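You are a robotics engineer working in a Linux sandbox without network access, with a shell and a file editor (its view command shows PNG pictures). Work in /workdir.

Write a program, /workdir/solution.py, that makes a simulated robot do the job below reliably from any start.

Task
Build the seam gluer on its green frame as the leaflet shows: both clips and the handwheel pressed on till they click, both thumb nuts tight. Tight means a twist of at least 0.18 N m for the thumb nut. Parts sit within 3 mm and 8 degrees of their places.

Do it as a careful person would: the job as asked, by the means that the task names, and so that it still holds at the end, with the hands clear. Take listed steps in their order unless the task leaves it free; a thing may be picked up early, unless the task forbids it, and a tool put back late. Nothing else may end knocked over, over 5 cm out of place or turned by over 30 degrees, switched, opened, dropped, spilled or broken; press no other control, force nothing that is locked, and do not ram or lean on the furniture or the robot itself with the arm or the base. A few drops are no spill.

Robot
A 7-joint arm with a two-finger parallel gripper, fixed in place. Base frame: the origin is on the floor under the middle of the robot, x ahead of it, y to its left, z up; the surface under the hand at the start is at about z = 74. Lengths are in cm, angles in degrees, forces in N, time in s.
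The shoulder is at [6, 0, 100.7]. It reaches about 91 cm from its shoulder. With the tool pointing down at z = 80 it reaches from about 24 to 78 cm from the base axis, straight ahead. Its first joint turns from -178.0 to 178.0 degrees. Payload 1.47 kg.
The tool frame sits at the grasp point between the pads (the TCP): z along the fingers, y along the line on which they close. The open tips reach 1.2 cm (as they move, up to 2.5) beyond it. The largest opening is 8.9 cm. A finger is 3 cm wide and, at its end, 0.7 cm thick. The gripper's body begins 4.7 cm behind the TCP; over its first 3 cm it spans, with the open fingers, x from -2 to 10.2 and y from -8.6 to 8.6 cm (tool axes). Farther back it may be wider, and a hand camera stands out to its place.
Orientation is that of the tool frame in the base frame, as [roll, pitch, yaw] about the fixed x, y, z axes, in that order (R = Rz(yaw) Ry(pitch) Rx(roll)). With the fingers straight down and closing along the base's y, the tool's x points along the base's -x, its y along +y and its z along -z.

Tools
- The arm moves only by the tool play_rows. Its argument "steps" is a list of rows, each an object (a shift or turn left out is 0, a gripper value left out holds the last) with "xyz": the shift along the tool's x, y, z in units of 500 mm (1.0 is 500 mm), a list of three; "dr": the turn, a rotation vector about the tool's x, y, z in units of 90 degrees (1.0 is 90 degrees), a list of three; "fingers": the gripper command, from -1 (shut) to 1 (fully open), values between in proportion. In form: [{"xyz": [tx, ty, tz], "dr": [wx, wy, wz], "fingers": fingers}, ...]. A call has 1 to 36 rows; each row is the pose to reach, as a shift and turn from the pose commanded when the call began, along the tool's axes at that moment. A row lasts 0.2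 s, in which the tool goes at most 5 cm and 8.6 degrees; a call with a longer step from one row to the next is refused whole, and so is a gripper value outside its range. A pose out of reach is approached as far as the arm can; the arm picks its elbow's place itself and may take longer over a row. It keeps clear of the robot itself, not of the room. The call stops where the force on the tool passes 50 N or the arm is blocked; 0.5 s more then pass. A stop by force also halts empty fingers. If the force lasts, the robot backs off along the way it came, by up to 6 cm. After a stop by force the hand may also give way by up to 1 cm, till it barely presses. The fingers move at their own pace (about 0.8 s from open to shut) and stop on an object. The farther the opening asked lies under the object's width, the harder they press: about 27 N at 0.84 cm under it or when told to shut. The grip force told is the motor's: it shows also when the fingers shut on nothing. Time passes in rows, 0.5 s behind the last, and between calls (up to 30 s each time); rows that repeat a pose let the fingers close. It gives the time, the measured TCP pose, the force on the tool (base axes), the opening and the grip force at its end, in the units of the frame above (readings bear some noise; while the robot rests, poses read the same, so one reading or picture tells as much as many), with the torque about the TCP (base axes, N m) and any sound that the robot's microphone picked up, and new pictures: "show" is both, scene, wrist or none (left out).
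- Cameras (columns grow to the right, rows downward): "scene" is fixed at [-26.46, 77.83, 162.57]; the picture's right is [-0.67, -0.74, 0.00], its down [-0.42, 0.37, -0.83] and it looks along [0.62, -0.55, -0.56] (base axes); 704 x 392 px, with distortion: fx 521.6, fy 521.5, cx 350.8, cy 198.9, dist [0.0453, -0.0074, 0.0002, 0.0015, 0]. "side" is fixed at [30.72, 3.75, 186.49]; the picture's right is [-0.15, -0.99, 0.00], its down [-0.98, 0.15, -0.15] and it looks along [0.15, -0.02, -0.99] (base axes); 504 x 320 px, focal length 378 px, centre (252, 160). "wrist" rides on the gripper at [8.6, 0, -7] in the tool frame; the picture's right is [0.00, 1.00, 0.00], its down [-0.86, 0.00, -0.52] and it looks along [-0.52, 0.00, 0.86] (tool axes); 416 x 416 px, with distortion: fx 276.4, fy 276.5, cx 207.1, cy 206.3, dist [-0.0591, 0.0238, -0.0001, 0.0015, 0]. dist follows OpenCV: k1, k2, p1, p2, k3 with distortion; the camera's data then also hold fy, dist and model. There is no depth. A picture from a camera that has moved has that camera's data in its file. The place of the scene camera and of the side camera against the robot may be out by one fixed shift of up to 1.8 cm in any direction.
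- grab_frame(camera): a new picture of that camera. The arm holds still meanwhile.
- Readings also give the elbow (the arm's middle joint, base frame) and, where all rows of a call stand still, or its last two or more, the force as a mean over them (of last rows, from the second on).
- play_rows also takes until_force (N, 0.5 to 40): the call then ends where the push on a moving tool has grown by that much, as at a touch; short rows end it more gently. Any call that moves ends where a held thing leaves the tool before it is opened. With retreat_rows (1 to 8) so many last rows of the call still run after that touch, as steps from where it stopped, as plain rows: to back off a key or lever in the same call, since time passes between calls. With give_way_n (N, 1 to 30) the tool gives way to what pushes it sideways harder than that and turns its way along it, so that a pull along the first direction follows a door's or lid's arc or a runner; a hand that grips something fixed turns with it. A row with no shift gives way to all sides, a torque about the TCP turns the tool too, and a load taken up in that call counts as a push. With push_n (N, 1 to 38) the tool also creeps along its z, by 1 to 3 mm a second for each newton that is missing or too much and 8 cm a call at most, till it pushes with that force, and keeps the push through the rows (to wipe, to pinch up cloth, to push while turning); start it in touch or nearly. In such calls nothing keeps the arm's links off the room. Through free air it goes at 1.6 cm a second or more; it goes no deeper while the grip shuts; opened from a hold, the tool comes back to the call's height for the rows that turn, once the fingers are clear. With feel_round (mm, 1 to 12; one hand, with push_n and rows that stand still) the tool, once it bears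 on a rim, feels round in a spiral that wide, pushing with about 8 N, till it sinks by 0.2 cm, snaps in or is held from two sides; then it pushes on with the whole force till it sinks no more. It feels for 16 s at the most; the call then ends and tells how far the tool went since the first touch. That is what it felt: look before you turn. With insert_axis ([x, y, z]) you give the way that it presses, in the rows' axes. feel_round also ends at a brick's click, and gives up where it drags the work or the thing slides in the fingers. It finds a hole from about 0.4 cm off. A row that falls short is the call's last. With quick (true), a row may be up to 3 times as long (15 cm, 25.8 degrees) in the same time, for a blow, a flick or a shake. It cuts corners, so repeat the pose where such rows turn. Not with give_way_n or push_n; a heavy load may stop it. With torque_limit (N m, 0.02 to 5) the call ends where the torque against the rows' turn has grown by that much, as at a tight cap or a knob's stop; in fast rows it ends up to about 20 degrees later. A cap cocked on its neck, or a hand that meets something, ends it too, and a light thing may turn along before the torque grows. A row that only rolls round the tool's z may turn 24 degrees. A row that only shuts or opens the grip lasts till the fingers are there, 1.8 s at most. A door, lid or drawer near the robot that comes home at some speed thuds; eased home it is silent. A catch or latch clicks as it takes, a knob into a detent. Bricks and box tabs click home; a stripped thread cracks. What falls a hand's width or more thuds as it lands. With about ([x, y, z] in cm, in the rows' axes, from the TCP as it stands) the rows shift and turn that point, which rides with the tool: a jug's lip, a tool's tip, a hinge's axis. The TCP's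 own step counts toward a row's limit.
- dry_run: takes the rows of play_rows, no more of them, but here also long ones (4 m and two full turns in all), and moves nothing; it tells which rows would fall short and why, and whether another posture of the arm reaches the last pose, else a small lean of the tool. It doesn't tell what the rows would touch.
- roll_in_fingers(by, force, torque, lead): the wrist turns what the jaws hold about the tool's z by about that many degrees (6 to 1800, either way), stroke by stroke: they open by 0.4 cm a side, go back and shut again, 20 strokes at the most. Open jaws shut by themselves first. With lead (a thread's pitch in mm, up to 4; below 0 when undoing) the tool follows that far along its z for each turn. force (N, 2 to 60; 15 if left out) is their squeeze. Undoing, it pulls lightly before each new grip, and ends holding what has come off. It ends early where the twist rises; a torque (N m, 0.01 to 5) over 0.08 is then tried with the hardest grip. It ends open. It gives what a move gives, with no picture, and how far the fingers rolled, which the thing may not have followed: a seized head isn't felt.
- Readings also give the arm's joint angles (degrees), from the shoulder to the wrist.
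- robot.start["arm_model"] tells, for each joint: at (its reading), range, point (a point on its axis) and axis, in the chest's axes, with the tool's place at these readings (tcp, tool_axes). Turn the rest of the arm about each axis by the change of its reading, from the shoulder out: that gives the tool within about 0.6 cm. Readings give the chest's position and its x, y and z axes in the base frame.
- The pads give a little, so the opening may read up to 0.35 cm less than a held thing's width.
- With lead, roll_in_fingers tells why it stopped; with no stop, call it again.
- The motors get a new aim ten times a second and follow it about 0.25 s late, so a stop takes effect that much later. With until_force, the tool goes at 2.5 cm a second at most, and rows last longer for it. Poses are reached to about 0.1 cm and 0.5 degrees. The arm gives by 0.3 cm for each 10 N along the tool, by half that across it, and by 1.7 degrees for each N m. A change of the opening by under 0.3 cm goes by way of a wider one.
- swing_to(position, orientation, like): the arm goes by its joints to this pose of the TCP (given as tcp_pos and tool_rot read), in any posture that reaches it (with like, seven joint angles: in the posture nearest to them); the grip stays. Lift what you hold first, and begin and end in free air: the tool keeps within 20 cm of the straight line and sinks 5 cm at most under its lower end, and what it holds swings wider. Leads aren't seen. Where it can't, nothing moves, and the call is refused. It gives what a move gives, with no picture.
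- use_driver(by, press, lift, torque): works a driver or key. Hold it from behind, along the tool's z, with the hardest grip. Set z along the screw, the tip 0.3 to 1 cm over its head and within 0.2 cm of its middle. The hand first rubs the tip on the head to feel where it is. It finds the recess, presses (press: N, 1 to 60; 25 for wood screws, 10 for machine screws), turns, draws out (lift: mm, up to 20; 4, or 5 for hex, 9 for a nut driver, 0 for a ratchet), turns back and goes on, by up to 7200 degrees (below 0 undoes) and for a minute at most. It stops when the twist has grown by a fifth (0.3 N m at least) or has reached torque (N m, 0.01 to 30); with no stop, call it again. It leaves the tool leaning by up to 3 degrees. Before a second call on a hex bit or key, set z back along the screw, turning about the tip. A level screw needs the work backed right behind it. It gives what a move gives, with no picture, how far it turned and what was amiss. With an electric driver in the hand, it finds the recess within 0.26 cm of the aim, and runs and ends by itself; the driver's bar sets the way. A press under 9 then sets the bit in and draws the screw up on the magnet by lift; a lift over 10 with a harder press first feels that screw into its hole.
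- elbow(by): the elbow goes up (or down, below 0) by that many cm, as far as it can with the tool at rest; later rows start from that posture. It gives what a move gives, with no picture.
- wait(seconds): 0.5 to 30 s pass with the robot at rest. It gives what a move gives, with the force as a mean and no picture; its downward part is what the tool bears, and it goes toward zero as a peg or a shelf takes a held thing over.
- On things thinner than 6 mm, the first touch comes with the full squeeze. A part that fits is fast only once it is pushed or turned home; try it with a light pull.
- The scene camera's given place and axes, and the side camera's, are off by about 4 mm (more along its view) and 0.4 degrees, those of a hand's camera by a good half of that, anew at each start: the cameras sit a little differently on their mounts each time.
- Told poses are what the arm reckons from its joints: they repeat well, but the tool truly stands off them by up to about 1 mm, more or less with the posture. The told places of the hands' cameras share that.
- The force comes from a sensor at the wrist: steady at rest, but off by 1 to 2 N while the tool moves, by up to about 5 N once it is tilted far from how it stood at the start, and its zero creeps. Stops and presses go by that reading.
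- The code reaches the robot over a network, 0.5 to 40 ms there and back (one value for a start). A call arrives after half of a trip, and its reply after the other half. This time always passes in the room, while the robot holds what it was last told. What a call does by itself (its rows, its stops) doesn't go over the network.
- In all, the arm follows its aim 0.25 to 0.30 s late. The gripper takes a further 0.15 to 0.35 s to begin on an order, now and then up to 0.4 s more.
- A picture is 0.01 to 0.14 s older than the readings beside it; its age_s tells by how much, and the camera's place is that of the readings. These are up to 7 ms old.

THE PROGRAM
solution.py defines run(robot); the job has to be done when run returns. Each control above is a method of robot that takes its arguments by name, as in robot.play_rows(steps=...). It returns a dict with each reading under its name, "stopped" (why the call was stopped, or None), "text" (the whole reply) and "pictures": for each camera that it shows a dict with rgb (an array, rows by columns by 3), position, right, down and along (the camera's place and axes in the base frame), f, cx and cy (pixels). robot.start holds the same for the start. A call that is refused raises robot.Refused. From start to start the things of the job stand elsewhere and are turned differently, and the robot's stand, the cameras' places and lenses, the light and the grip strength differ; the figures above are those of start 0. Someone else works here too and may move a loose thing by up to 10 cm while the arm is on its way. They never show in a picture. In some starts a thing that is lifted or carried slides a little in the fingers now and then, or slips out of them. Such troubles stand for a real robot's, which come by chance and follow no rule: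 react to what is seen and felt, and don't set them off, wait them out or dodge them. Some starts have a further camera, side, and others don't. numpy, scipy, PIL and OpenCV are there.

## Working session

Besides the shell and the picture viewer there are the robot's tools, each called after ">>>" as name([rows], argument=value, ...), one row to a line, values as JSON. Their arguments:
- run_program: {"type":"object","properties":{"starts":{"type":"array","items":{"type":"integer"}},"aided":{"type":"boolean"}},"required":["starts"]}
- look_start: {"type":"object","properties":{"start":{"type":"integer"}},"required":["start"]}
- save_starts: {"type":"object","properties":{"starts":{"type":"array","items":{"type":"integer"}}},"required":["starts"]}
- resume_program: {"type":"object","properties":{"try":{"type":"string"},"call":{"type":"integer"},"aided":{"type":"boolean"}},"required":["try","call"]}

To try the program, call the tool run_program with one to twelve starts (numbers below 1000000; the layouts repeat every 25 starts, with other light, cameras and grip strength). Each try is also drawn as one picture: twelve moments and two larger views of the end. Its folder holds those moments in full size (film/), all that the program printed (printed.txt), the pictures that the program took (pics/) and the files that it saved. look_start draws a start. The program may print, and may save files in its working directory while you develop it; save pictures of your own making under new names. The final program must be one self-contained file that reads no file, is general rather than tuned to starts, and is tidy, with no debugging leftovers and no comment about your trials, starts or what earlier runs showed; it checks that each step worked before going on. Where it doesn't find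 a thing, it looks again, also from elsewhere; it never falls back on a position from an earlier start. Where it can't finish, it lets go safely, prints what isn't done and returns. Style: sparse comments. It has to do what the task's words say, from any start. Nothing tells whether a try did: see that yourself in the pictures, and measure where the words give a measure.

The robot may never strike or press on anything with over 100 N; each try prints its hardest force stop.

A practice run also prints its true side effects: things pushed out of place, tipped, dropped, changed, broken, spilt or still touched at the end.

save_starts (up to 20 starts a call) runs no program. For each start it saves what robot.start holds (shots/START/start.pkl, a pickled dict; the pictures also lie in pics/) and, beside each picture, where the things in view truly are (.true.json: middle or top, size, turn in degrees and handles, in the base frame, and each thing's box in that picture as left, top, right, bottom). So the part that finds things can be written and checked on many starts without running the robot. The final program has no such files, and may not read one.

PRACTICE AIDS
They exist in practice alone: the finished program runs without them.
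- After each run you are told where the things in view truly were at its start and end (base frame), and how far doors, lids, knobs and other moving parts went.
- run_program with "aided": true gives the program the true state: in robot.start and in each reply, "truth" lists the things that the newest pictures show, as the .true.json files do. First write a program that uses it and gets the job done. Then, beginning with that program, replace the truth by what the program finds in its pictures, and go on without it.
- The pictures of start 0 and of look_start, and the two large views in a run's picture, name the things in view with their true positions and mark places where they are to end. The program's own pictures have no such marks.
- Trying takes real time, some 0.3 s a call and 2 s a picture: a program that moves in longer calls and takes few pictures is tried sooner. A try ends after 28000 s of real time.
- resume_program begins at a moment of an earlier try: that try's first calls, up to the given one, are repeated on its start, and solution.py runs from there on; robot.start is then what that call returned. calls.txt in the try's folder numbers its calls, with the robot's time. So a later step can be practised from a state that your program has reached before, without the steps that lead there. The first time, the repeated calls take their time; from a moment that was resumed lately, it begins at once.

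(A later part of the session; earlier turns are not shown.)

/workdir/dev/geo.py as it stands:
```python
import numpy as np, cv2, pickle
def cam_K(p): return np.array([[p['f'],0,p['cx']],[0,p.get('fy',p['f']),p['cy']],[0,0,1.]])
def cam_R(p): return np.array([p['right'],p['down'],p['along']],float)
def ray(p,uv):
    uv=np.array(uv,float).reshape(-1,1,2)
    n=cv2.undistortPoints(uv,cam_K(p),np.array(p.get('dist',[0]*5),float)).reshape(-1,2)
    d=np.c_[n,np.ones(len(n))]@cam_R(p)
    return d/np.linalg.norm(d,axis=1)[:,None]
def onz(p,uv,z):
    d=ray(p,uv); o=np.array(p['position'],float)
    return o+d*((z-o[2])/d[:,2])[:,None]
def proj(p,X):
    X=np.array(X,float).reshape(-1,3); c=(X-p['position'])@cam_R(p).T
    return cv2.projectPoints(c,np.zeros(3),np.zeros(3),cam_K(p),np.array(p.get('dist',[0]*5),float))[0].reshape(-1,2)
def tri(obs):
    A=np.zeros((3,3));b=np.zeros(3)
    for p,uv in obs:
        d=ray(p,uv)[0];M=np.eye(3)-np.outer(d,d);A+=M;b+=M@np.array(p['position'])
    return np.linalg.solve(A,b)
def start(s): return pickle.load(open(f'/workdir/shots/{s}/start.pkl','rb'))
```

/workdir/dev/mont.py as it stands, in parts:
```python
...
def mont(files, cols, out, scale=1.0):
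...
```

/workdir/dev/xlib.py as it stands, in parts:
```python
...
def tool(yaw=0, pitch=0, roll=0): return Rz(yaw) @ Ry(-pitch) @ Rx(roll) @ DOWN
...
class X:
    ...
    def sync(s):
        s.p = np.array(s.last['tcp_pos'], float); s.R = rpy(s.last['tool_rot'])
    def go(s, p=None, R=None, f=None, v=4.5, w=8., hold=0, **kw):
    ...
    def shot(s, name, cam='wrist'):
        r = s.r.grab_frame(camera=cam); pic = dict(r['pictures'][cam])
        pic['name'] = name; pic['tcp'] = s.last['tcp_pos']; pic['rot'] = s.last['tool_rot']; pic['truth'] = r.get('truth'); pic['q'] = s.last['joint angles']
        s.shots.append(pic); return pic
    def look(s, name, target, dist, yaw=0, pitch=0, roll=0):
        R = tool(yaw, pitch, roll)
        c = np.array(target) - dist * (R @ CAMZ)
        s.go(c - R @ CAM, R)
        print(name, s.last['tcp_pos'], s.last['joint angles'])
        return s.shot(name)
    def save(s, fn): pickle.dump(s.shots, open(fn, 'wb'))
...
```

>>> run_program(starts=[2], aided=true)

```text
start 2: the program ran to its end; ended at 189 s after 160 calls; force stops 0; side effects: none; picture: runs/004_start2/film.png
truly, at the start (base frame, cm): low bronze bearing middle [43.1, 17.3, 74.9], turned -103.0 degrees; low bronze bearing middle [34.8, 21.0, 74.9], turned 139.0 degrees; tall white bearing middle [48.7, 25.2, 75.9], turned -63.0 degrees; tall white bearing middle [70.9, 49.3, 75.9], turned 91.0 degrees; black pressure block middle [36.5, -3.0, 75.0], turned -51.0 degrees; black pressure block middle [39.8, 27.4, 75.0], turned -131.0 degrees; steel paste roller middle [49.4, -26.3, 77.5], turned 0.0 degrees; red rubber roller middle [56.9, -25.2, 77.5], turned 0.0 degrees; brass metering rod middle [63.4, -24.1, 77.4], turned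 0.0 degrees; paste pan middle [61.7, 18.1, 75.8], turned -177.0 degrees; feed table middle [51.5, 39.3, 75.7], turned -84.0 degrees; yellow delivery plate middle [63.7, 39.0, 75.8], turned -90.0 degrees; blue side guide middle [75.3, 35.8, 74.6], turned 148.0 degrees; blue side guide middle [70.8, 26.1, 74.6], turned 96.0 degrees; orange clip middle [72.8, -0.8, 74.7], turned 15.0 degrees; thumb nut middle [67.7, 1.5, 74.7], turned 85.0 degrees
truly, at the end (base frame, cm): low bronze bearing middle [43.1, 17.3, 74.9], turned -103.0 degrees; low bronze bearing middle [34.8, 21.0, 74.9], turned 139.0 degrees; tall white bearing middle [48.7, 25.2, 75.9], turned -63.0 degrees; tall white bearing middle [70.9, 49.3, 75.9], turned 91.0 degrees; black pressure block middle [36.5, -3.0, 75.0], turned -51.0 degrees; black pressure block middle [39.8, 27.4, 75.0], turned -131.0 degrees; steel paste roller middle [49.4, -26.3, 77.5], turned 0.0 degrees; red rubber roller middle [56.9, -25.2, 77.5], turned 0.0 degrees; brass metering rod middle [63.4, -24.1, 77.4], turned 0.0 degrees; paste pan middle [61.7, 18.1, 75.8], turned -177.0 degrees; feed table middle [51.5, 39.3, 75.7], turned -84.0 degrees; yellow delivery plate middle [63.7, 39.0, 75.8], turned -90.0 degrees; blue side guide middle [75.3, 35.8, 74.6], turned 148.0 degrees; blue side guide middle [70.8, 26.1, 74.6], turned 96.0 degrees; orange clip middle [72.8, -0.8, 74.7], turned 15.0 degrees; thumb nut middle [67.7, 1.5, 74.7], turned 85.0 degrees
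-2.84, 82.06] [-5.5, -15.9, 0.0, 160.7, 0.8, 35.5, 24.4]
black_195 [36.4, -2.85, 82.12] [2.7, -16.2, -8.9, 160.7, -3.7, 35.7, -17.5]
black_240 [36.45, -2.83, 82.13] [10.9, -16.7, -17.8, 160.6, -8.4, 35.8, -58.9]
black_285 [36.48, -2.89, 82.07] [21.3, -17.7, -29.1, 160.2, -13.9, 36.7, -100.1]
black_top [32.72, -2.79, 80.0] [24.7, -34.0, -69.4, 176.2, -121.3, 11.0, 73.0]
STOP time_s: 169.2
tcp_pos: [44.36, -9.45, 94.63]
tool_rot: [-179.8, 0.1, -67.2]
contact_force: [-0.1, 0.4, 0.1]
ft_torque: [-0.05, 0.0, -0.01]
gripper_width: 8.88
grip_force: 0.2
joint angles: [-139.6, -67.1, 76.7, 108.5, -115.8, -94.6, 175.4]
elbow: [29.51, 13.28, 113.21]
out of reach, approached as far as the arm can: row 8 (row 8: joint 6, 7 at its end (1 is at the shoulder); short by 0.1 cm and 6.0 degrees)
joints allow a turn about the tool's z of: [0.0, -360.0]
chest position: [0.01, -0.03, 100.68]
chest axes: [[1.0, 0.0, 0.0], [0.0, 1.0, 0.0], [0.0, 0.0, 1.0]]
STOP time_s: 169.9
tcp_pos: [44.22, -9.53, 94.38]
tool_rot: [-179.8, 0.2, -67.7]
contact_force: [0.0, 0.0, 0.2]
ft_torque: [0.0, 0.02, 0.0]
gripper_width: 8.88
grip_force: 0.1
joint angles: [-139.5, -67.1, 76.8, 109.1, -115.7, -94.3, 175.5]
elbow: [29.51, 13.28, 113.21]
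out of reach, approached as far as the arm can: row 1 (row 1: joint 6, 7 at its end (1 is at the shoulder); short by 1.1 cm and 7.0 degrees)
joints allow a turn about the tool's z of: [0.0, -360.0]
chest position: [0.01, -0.03, 100.68]
chest axes: [[1.0, 0.0, 0.0], [0.0, 1.0, 0.0], [0.0, 0.0, 1.0]]
clip_60 [44.22, -9.53, 94.38] [-139.5, -67.1, 76.8, 109.1, -115.7, -94.3, 175.5]
STOP time_s: 170.7
tcp_pos: [44.17, -9.61, 94.39]
tool_rot: [-179.8, 0.2, -68.2]
contact_force: [0.0, 0.4, 0.1]
ft_torque: [-0.06, 0.01, -0.01]
gripper_width: 8.88
grip_force: 0.0
joint angles: [-139.7, -67.2, 76.7, 109.1, -115.7, -94.3, 175.8]
elbow: [29.51, 13.28, 113.21]
out of reach, approached as far as the arm can: row 1 (row 1: joint 6, 7 at its end (1 is at the shoulder); short by 0.5 cm and 7.0 degrees)
joints allow a turn about the tool's z of: [0.0, -360.0]
chest position: [0.01, -0.03, 100.68]
chest axes: [[1.0, 0.0, 0.0], [0.0, 1.0, 0.0], [0.0, 0.0, 1.0]]
clip_105 [44.99, -11.76, 85.54] [-144.0, -81.6, 80.8, 114.0, -101.1, -94.6, 175.5]
clip_240 [45.67, -7.52, 85.7] [-141.2, -44.1, 107.1, 110.0, -132.1, -64.1, 66.1]
clip_285 [43.89, -7.32, 85.62] [-143.1, -34.0, 114.9, 113.2, -142.7, -56.9, 28.9]
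clip_top [40.82, -9.45, 86.23] [-111.8, -26.9, 68.8, 156.2, -94.2, -43.9, 68.1]
```

```bash
cd /workdir/dev; grep -E "^(F_|bronze|white|black)" ../runs/004_start2/printed.txt; python3 -c "
from geo import *; from mont import mont
S=pickle.load(open('../runs/004_start2/shots.pkl','rb'))
I={s['name']:cv2.rotate(s['rgb'][:,:,::-1].copy(),cv2.ROTATE_180) for s in S}
g=lambda i:(255*(i/255.)**0.7).astype(np.uint8)
mont([g(I[k][70:380,50:366]) for k in ('F_-90_low','F_90_low','F_45_low','F_225_low')],2,'../out/m.png',3)
mont([g(I[k][70:380,50:366]) for k in ('F_-90_0','F_90_0','F_180_0','F_180_top')],2,'../out/m2.png',3)
"
```

```text
F_-90_0 [57.19, 2.79, 94.29] [4.4, 9.3, -1.5, 109.7, 0.5, 60.8, -87.4]
F_-90_top [57.2, -5.71, 93.55] [-14.1, 17.2, -5.3, 102.8, 32.2, 74.1, -122.2]
F_-90_0b [57.16, 4.82, 97.59] [5.1, 8.0, 0.3, 105.8, 0.1, 66.2, -84.9]
F_-90_low [57.19, 7.95, 90.23] [16.9, 18.3, 1.6, 105.5, -26.4, 66.7, -58.5]
F_-45_0 [53.78, 1.45, 94.34] [3.2, 3.0, -1.6, 117.4, 0.2, 59.6, -133.5]
F_-45_low [50.11, 5.11, 90.2] [6.8, -7.0, 6.6, 140.9, -34.5, 37.3, -95.5]
F_-90_0 [57.22, 2.81, 94.28] [4.2, 9.5, -1.1, 109.4, 0.2, 61.2, -86.9]
F_-90_top [57.22, -5.64, 93.64] [-14.2, 17.1, -4.9, 102.8, 31.9, 74.0, -121.7]
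F_-90_0b [57.25, 4.95, 97.71] [4.6, 8.2, 0.8, 105.3, 0.2, 66.5, -84.8]
F_-90_low [57.22, 8.04, 90.26] [16.6, 18.5, 2.1, 105.2, -26.3, 67.0, -58.5]
F_225_0 [60.61, 1.41, 94.28] [5.5, 15.8, -4.6, 101.0, 1.5, 63.4, -44.6]
F_225_low [64.23, 5.09, 90.19] [14.0, 45.6, -5.6, 60.9, -10.0, 94.1, -34.6]
F_180_0 [62.02, -2.0, 94.18] [7.4, 18.9, -11.0, 97.2, 4.1, 64.5, -4.9]
F_180_top [53.48, -2.04, 93.62] [8.0, -11.9, -11.1, 148.4, -1.3, 12.3, -2.5]
F_180_0b [64.11, -2.01, 97.63] [7.0, 22.0, -11.2, 87.0, 4.5, 71.6, -4.8]
F_135_0 [60.62, -5.36, 94.36] [8.4, 16.7, -16.0, 100.3, 5.4, 63.8, 35.5]
F_135_low [64.3, -9.08, 90.26] [-7.1, 49.5, -14.1, 54.6, 21.8, 99.5, 25.7]
F_90_0 [57.19, -6.91, 94.24] [13.0, 10.9, -22.3, 108.5, 5.1, 61.6, 78.7]
F_90_top [57.17, 1.53, 93.51] [30.9, 15.5, -18.7, 106.8, -27.1, 68.2, 114.9]
F_90_0b [57.21, -8.92, 97.52] [11.6, 10.1, -23.3, 104.1, 4.5, 66.8, 76.8]
F_90_low [57.13, -12.04, 90.17] [-4.0, 22.7, -21.9, 100.6, 32.8, 72.9, 51.1]
F_45_0 [53.76, -5.58, 94.2] [12.5, 3.8, -19.7, 116.9, 1.9, 59.6, 127.1]
F_45_low [50.12, -9.13, 90.1] [7.7, -4.7, -27.0, 137.5, 32.7, 40.5, 91.7]
bronze_60 [43.21, 17.46, 82.07] [23.3, 3.3, 1.7, 140.1, 0.4, 36.7, 144.7]
bronze_105 [43.14, 17.49, 82.14] [23.6, 3.1, 1.4, 140.3, 0.5, 36.7, 99.7]
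bronze_150 [43.15, 17.47, 82.1] [24.0, 3.2, 1.1, 140.1, 0.4, 36.9, 55.0]
bronze_195 [43.11, 17.42, 82.1] [24.5, 3.0, 0.6, 140.4, 0.2, 36.6, 10.2]
bronze_240 [43.12, 17.48, 82.17] [29.6, 3.1, -4.4, 140.1, 0.6, 37.0, -35.0]
bronze_285 [43.12, 17.46, 82.07] [30.0, 3.2, -4.9, 140.3, 0.9, 36.8, -80.5]
bronze_top [39.51, 17.51, 80.08] [-9.9, -2.9, 34.1, 155.3, -99.6, 10.6, 121.9]
white_60 [48.87, 25.39, 83.1] [28.3, 15.9, 2.4, 120.9, -0.7, 43.2, 151.2]
white_105 [48.81, 25.42, 83.11] [24.8, 16.1, 6.1, 120.7, -2.4, 43.4, 107.6]
white_150 [48.84, 25.38, 83.14] [21.0, 16.2, 9.8, 120.7, -3.5, 43.5, 63.4]
white_195 [48.8, 25.36, 83.15] [17.4, 16.2, 13.6, 120.9, -5.2, 43.4, 19.7]
white_240 [48.79, 25.34, 83.15] [13.7, 16.4, 17.5, 121.1, -7.0, 43.3, -24.2]
white_285 [48.81, 25.3, 83.12] [9.8, 16.9, 21.5, 120.9, -8.6, 43.6, -68.1]
white_top [45.04, 25.35, 81.09] [24.1, 8.4, 8.5, 141.2, -79.7, 17.2, 107.5]
black_60 [36.48, -2.81, 82.14] [-21.8, -16.7, 17.8, 160.7, 9.5, 35.7, 107.8]
black_105 [36.47, -2.76, 82.08] [-13.6, -16.1, 8.9, 160.7, 5.0, 35.6, 66.2]
black_150 [36.43, -2.84, 82.06] [-5.5, -15.9, 0.0, 160.7, 0.8, 35.5, 24.4]
black_195 [36.4, -2.85, 82.12] [2.7, -16.2, -8.9, 160.7, -3.7, 35.7, -17.5]
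black_240 [36.45, -2.83, 82.13] [10.9, -16.7, -17.8, 160.6, -8.4, 35.8, -58.9]
black_285 [36.48, -2.89, 82.07] [21.3, -17.7, -29.1, 160.2, -13.9, 36.7, -100.1]
black_top [32.72, -2.79, 80.0] [24.7, -34.0, -69.4, 176.2, -121.3, 11.0, 73.0]
```

View /workdir/out/m.png

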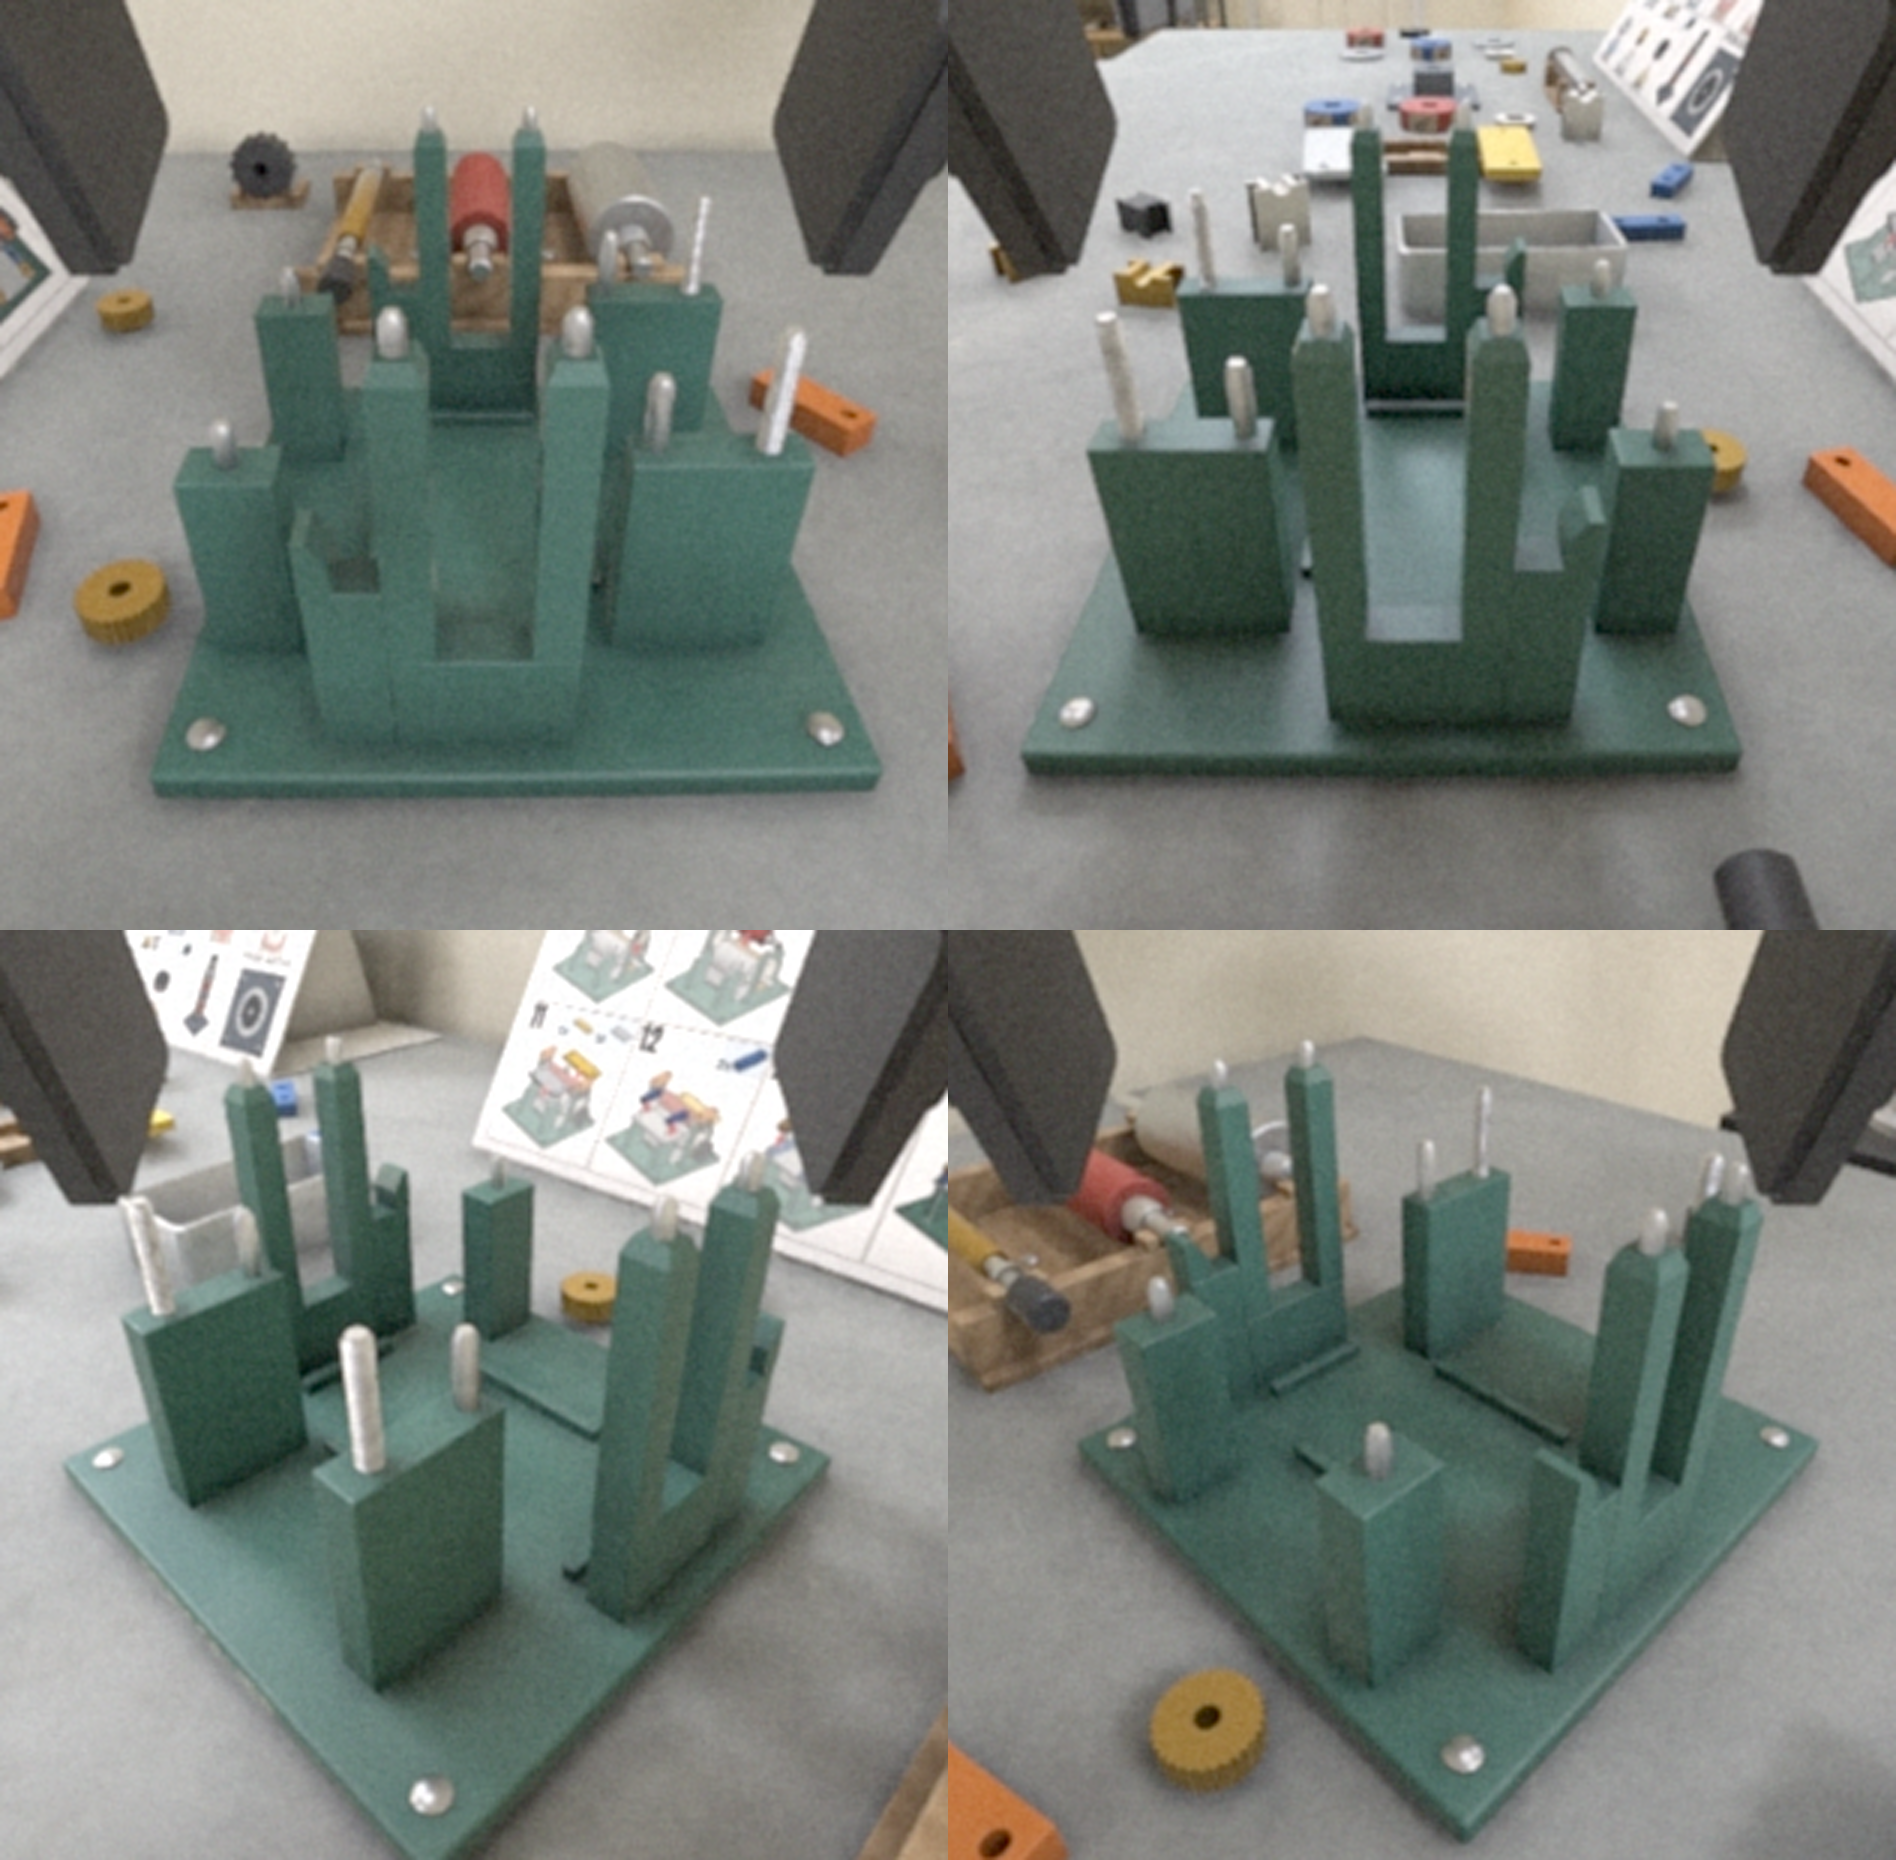

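View /workdir/out/m2.png

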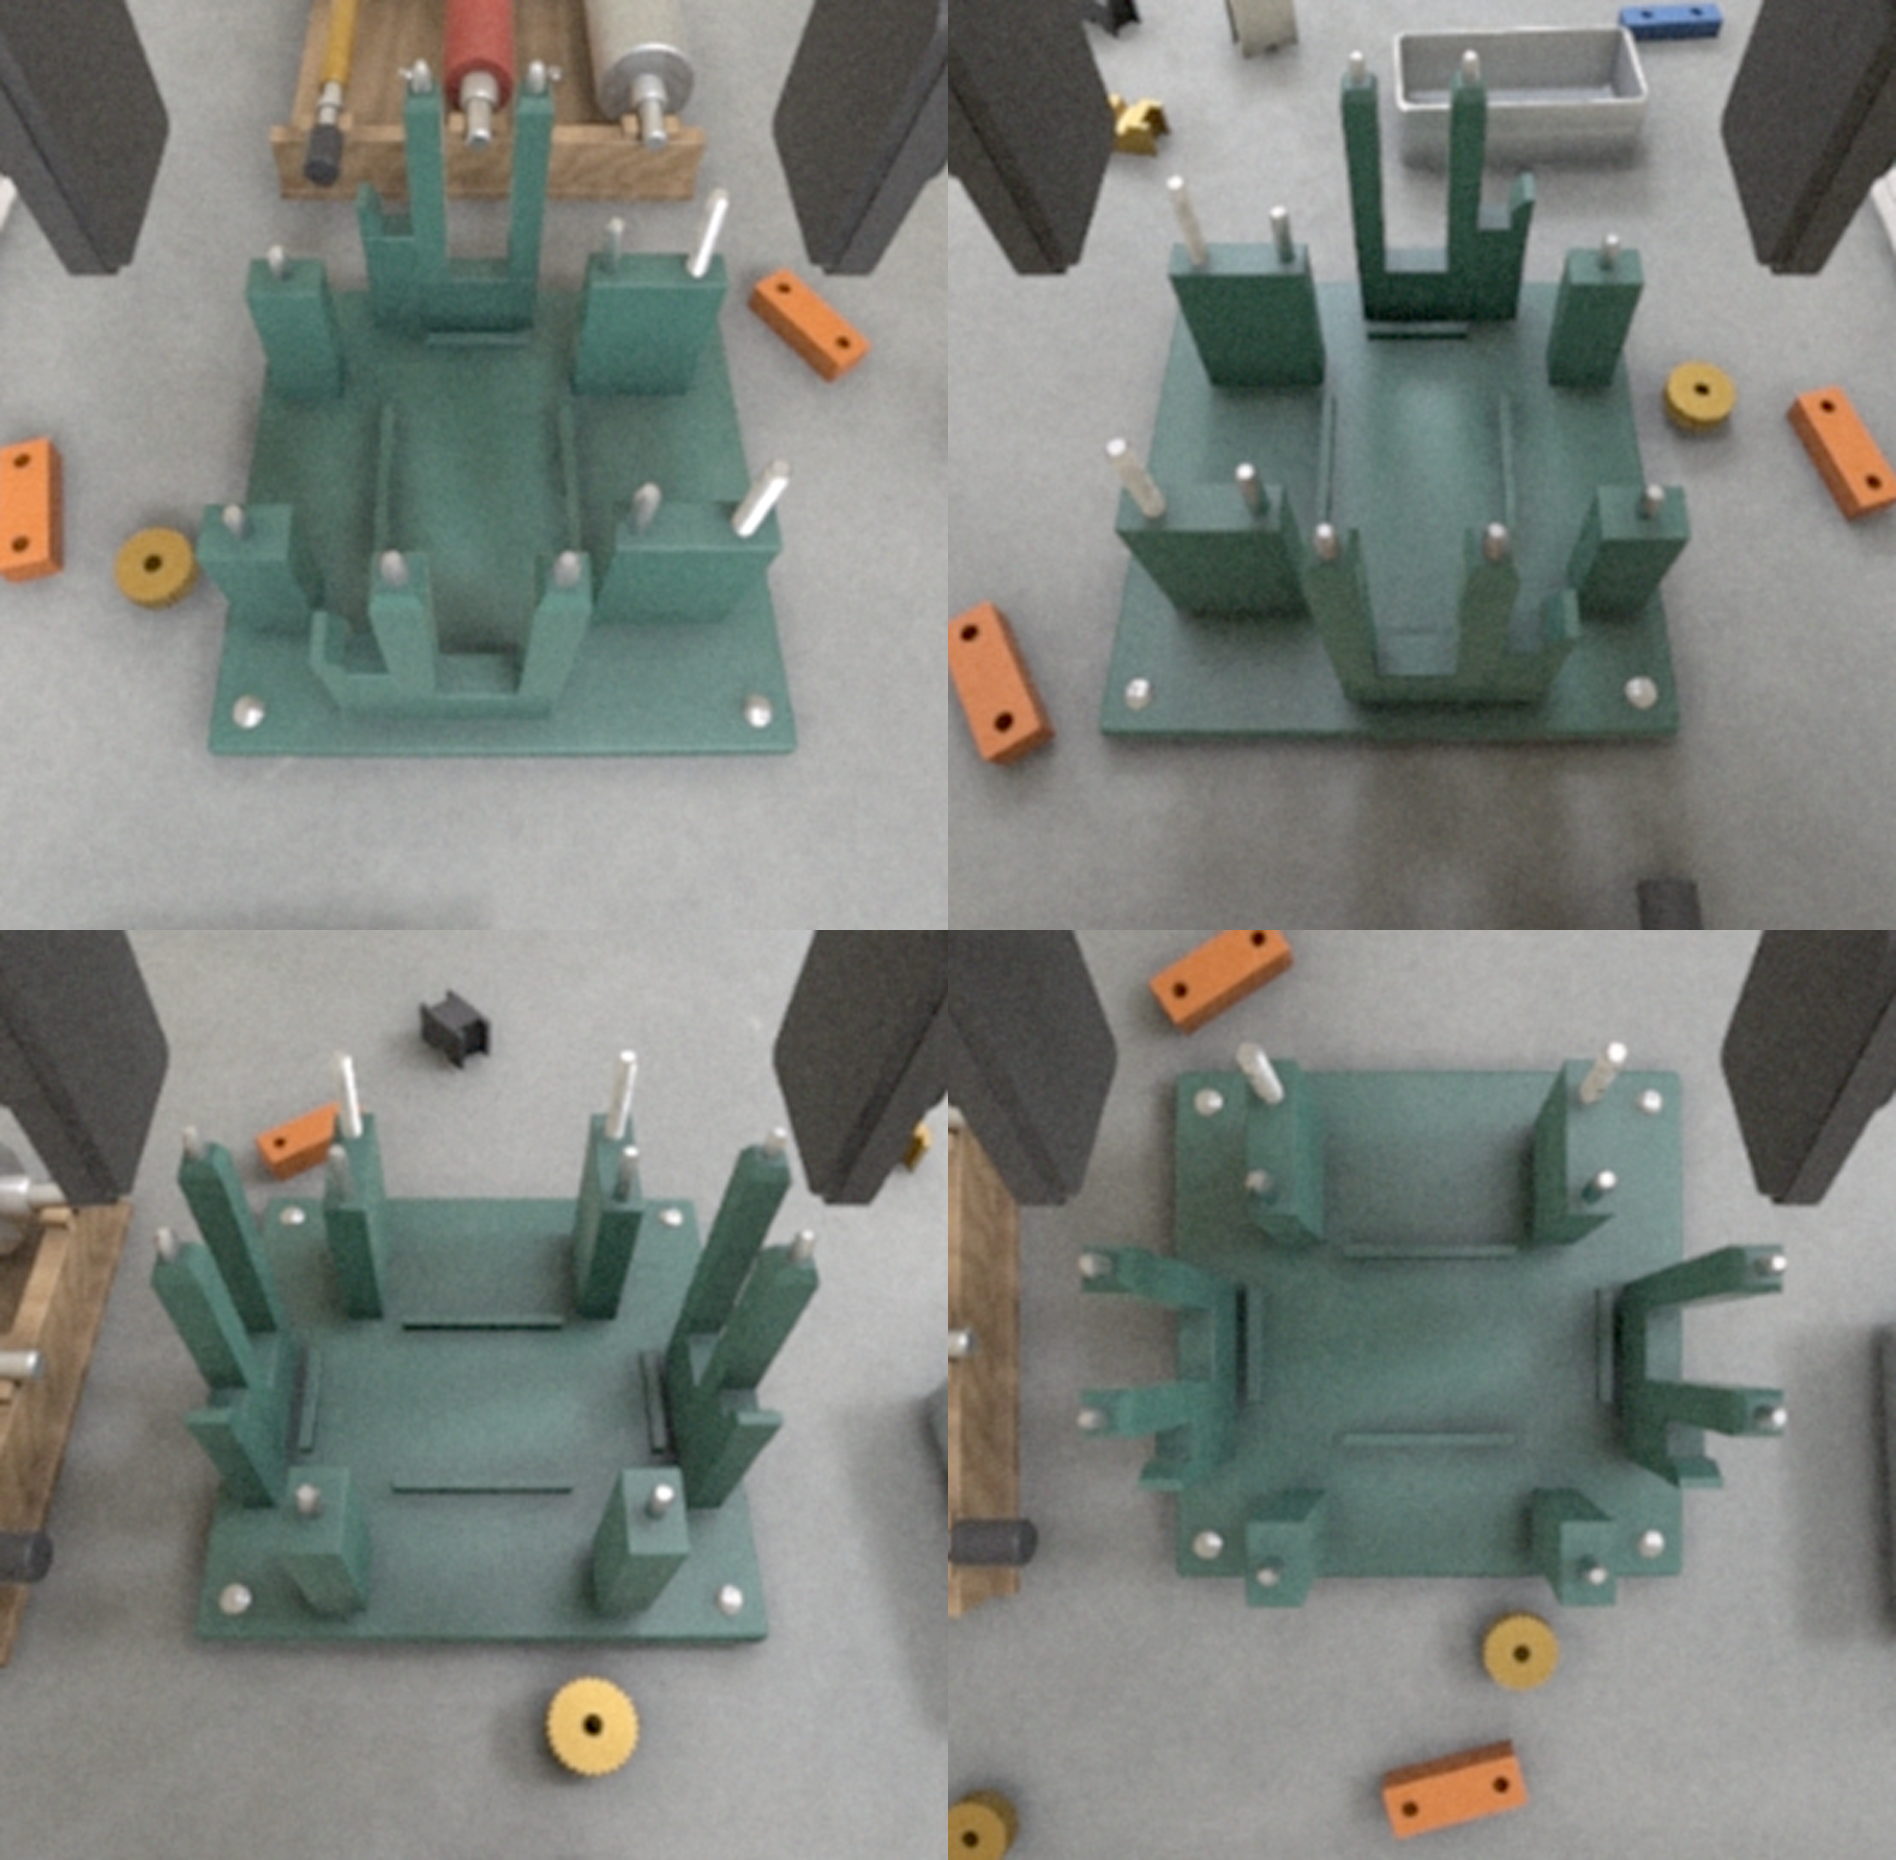

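```bash
cd /workdir/dev; python3 -c "
from geo import *; from mont import mont
S=pickle.load(open('../runs/004_start2/shots.pkl','rb'))
I={s['name']:cv2.rotate(s['rgb'][:,:,::-1].copy(),cv2.ROTATE_180) for s in S}
g=lambda i,e=0.7:(255*(i/255.)**e).astype(np.uint8)
L=[]
for n in ('bronze','white','black'):
  for k in (60,105,150,195,240,285,'top'): L.append(g(I[f'{n}_{k}'][158:258,158:258],0.5 if n=='black' else 0.9))
mont(L,7,'../out/m.png',2.8)
"
```

```text
(no output)
```

View /workdir/out/m.png

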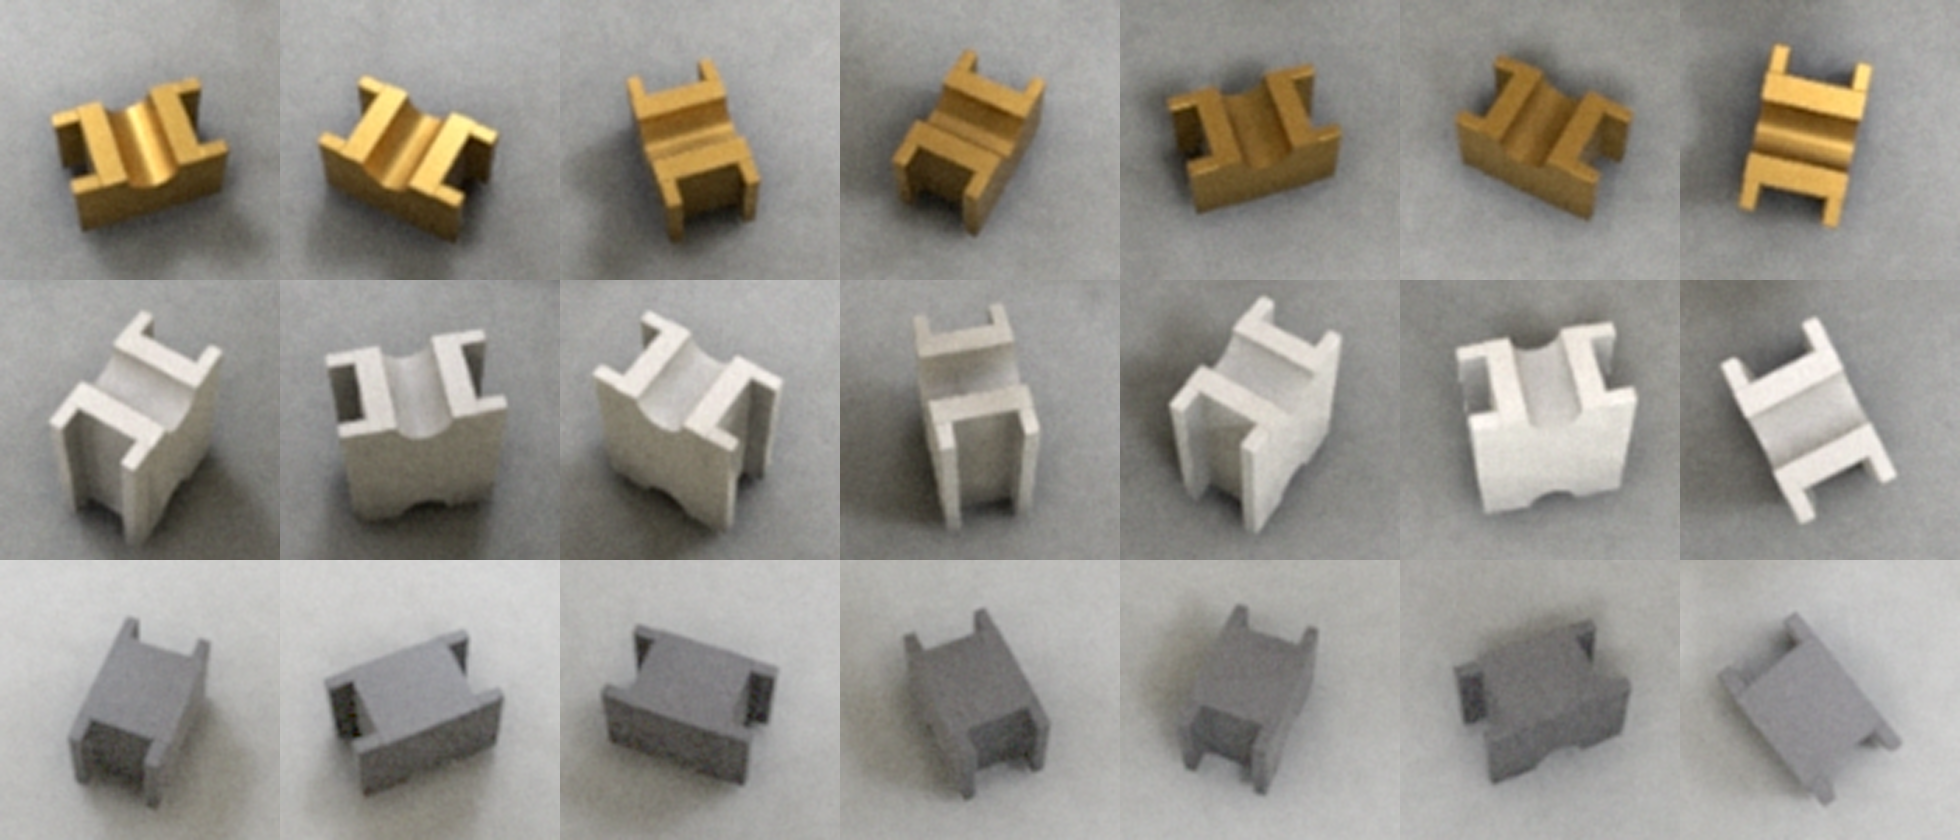

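```bash
cd /workdir; cat > dev/e3.py <<'E'
def run(robot):
    x = X(robot)
    x.go([50, 0, 112], tool())
    r = robot.swing_to(position=[50, 0, 112], orientation=[180, 0, 90], like=[0, 0, 0, 97, 0, 88, -90])
    x.last = r; x.sync()
    def views(name, t, d, vs):
        for yaw, pitch in vs:
            x.go([x.p[0], x.p[1], max(x.p[2], 92)])
            x.go([t[0] - 3, t[1], 94], tool(yaw))
            x.look(f'{name}_{yaw}_{pitch}', t, d, yaw, pitch)
    views('pan', (61.7, 18.1, 75.8), 21, [(270, 0), (225, 0), (180, 0), (135, 0), (90, -20)])
    views('feed', (51.5, 39.3, 75.7), 19, [(90, 0), (135, 0), (180, 0), (225, 0), (270, -20)])
    views('yellow', (63.7, 39, 75.8), 19, [(270, 0), (225, 0), (180, 0), (90, 0), (90, -20)])
    views('guide', (70.8, 26.1, 74.6), 17, [(90, 0), (135, 0), (180, 0), (225, 0), (270, 0)])
    views('nut', (67.7, 1.5, 74.7), 23, [(270, 0), (180, 0)])
    x.go([60, -25, 100], tool(180))
    views('rack', (56.5, -25.2, 77.5), 25, [(180, 0), (135, 0), (90, 0), (45, 0), (90, 25), (180, 0), (225, 0), (270, 0), (270, -20)])
    views('rod', (63.4, -24.1, 77.5), 19, [(180, 0)])
    views('red', (56.9, -25.2, 77.5), 19, [(180, 0)])
    views('steel', (49.4, -26.3, 77.5), 20, [(180, 0)])
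    views('wheel', (70.5, -36.6, 77), 20, [(180, -15), (270, 0), (290, 25), (180, -15), (90, -5), (50, 5), (20, 10)])
    x.go([x.p[0], x.p[1], 100])
    x.go([45, -20, 100], tool(90))
    x.go([40, -25, 86], tool(90))
    for f in (1, 0.6, 0.3, 0, -0.3, -0.6, -1):
        r = x.go(f=f, hold=6); print(f, r['gripper_width'], r['grip_force'], r['time_s'])
        x.shot(f'finger_{f}')['w'] = r['gripper_width']
    x.go([40, 10, 95]); x.go([38, 8, 85], tool(180))
    for f in (-1, -0.5, 0, 0.5, 1):
        r = x.go(f=f, hold=6); print(f, r['gripper_width'], r['grip_force'], r['time_s'])
        x.shot(f'sfinger_{f}', 'scene')['w'] = r['gripper_width']
        r = x.go([38, 8, 74.5], until_force=3, v=1); print('touch', r['tcp_pos'], r['contact_force'], r['stopped'])
        r = robot.wait(seconds=0.5); print(r['tcp_pos'], r['contact_force'])
        x.go([38, 8, 80])
    x.go([38, 8, 90], tool(90)); x.shot('sg90', 'scene')
    x.save('shots.pkl')
E
cat dev/xlib.py dev/e3.py > solution.py
```

```text
(no output)
```

>>> run_program(starts=[2], aided=true)

```text
start 2: the program ran to its end; ended at 252 s after 213 calls; force stops 0; side effects: none; picture: runs/005_start2/film.png
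truly, at the start (base frame, cm): low bronze bearing middle [43.1, 17.3, 74.9], turned -103.0 degrees; low bronze bearing middle [34.8, 21.0, 74.9], turned 139.0 degrees; tall white bearing middle [48.7, 25.2, 75.9], turned -63.0 degrees; tall white bearing middle [70.9, 49.3, 75.9], turned 91.0 degrees; black pressure block middle [36.5, -3.0, 75.0], turned -51.0 degrees; black pressure block middle [39.8, 27.4, 75.0], turned -131.0 degrees; steel paste roller middle [49.4, -26.3, 77.5], turned 0.0 degrees; red rubber roller middle [56.9, -25.2, 77.5], turned 0.0 degrees; brass metering rod middle [63.4, -24.1, 77.4], turned 0.0 degrees; paste pan middle [61.7, 18.1, 75.8], turned -177.0 degrees; feed table middle [51.5, 39.3, 75.7], turned -84.0 degrees; yellow delivery plate middle [63.7, 39.0, 75.8], turned -90.0 degrees; blue side guide middle [75.3, 35.8, 74.6], turned 148.0 degrees; blue side guide middle [70.8, 26.1, 74.6], turned 96.0 degrees; orange clip middle [72.8, -0.8, 74.7], turned 15.0 degrees; thumb nut middle [67.7, 1.5, 74.7], turned 85.0 degrees
truly, at the end (base frame, cm): low bronze bearing middle [43.1, 17.3, 74.9], turned -103.0 degrees; low bronze bearing middle [34.8, 21.0, 74.9], turned 139.0 degrees; tall white bearing middle [48.7, 25.2, 75.9], turned -63.0 degrees; tall white bearing middle [70.9, 49.3, 75.9], turned 91.0 degrees; black pressure block middle [36.5, -3.0, 75.0], turned -51.0 degrees; black pressure block middle [39.8, 27.4, 75.0], turned -131.0 degrees; steel paste roller middle [49.4, -26.3, 77.5], turned 0.0 degrees; red rubber roller middle [56.9, -25.2, 77.5], turned 0.0 degrees; brass metering rod middle [63.4, -24.1, 77.4], turned 0.0 degrees; paste pan middle [61.7, 18.1, 75.8], turned -177.0 degrees; feed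 table middle [51.5, 39.3, 75.7], turned -84.0 degrees; yellow delivery plate middle [63.7, 39.0, 75.8], turned -90.0 degrees; blue side guide middle [75.3, 35.8, 74.6], turned 148.0 degrees; blue side guide middle [70.8, 26.1, 74.6], turned 96.0 degrees; orange clip middle [72.8, -0.8, 74.7], turned 15.0 degrees; thumb nut middle [67.7, 1.5, 74.7], turned 85.0 degrees
98, 8.05, 76.51] [0.1, 0.5, 0.1]
0 4.39 0.0 230.8
STOP time_s: 233.2
tcp_pos: [38.02, 7.95, 76.36]
tool_rot: [180.0, -0.1, -0.2]
contact_force: [0.0, 0.2, 0.7]
ft_torque: [-0.02, 0.03, -0.02]
gripper_width: 4.39
grip_force: 0.1
joint angles: [15.3, 0.4, -1.3, 157.8, -0.1, 21.7, 14.2]
elbow: [11.3, 1.29, 130.0]
joints allow a turn about the tool's z of: [160.0, -190.0]
chest position: [0.01, -0.03, 100.68]
chest axes: [[1.0, 0.0, 0.0], [0.0, 1.0, 0.0], [0.0, 0.0, 1.0]]
stopped in row 5: the force on the tool changed by as much as was asked; the commanded pose now lies on the row's line, as far along as the tool got
touch [38.02, 7.95, 76.36] [0.0, 0.2, 0.7] stopped in row 5: the force on the tool changed by as much as was asked; the commanded pose now lies on the row's line, as far along as the tool got
[38.01, 7.95, 76.36] [0.4, 0.4, 0.6]
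0.5 6.67 0.0 237.4
STOP time_s: 240.0
tcp_pos: [38.11, 8.02, 76.15]
tool_rot: [-180.0, -0.1, -0.1]
contact_force: [-0.7, 0.0, 6.7]
ft_torque: [-0.03, 0.16, -0.03]
gripper_width: 5.78
grip_force: 1.7
joint angles: [15.2, 1.1, -1.2, 157.6, 0.0, 21.3, 14.1]
elbow: [11.61, 1.39, 129.9]
joints allow a turn about the tool's z of: [160.0, -190.0]
chest position: [0.0, -0.03, 100.68]
chest axes: [[1.0, 0.0, 0.0001], [0.0, 1.0, 0.0], [-0.0001, 0.0, 1.0]]
stopped in row 6: the force on the tool changed by as much as was asked; the commanded pose now lies on the row's line, as far along as the tool got
touch [38.11, 8.02, 76.15] [-0.7, 0.0, 6.7] stopped in row 6: the force on the tool changed by as much as was asked; the commanded pose now lies on the row's line, as far along as the tool got
[38.02, 8.06, 75.95] [1.4, -0.3, 2.1]
1 8.84 0.2 244.3
STOP time_s: 247.0
tcp_pos: [37.96, 8.01, 75.22]
tool_rot: [-180.0, 0.0, -0.1]
contact_force: [-0.4, 0.0, 2.0]
ft_torque: [0.0, 0.03, -0.01]
gripper_width: 8.88
grip_force: 0.1
joint angles: [15.0, 2.9, -0.9, 157.9, 0.1, 19.2, 14.1]
elbow: [12.48, 1.71, 129.71]
joints allow a turn about the tool's z of: [160.0, -190.0]
chest position: [0.01, -0.03, 100.68]
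chest axes: [[1.0, 0.0, 0.0], [0.0, 1.0, 0.0], [0.0, 0.0, 1.0]]
stopped in row 6: the force on the tool changed by as much as was asked; the commanded pose now lies on the row's line, as far along as the tool got
touch [37.96, 8.01, 75.22] [-0.4, 0.0, 2.0] stopped in row 6: the force on the tool changed by as much as was asked; the commanded pose now lies on the row's line, as far along as the tool got
[37.96, 8.01, 75.22] [0.6, 0.4, 1.1]
```

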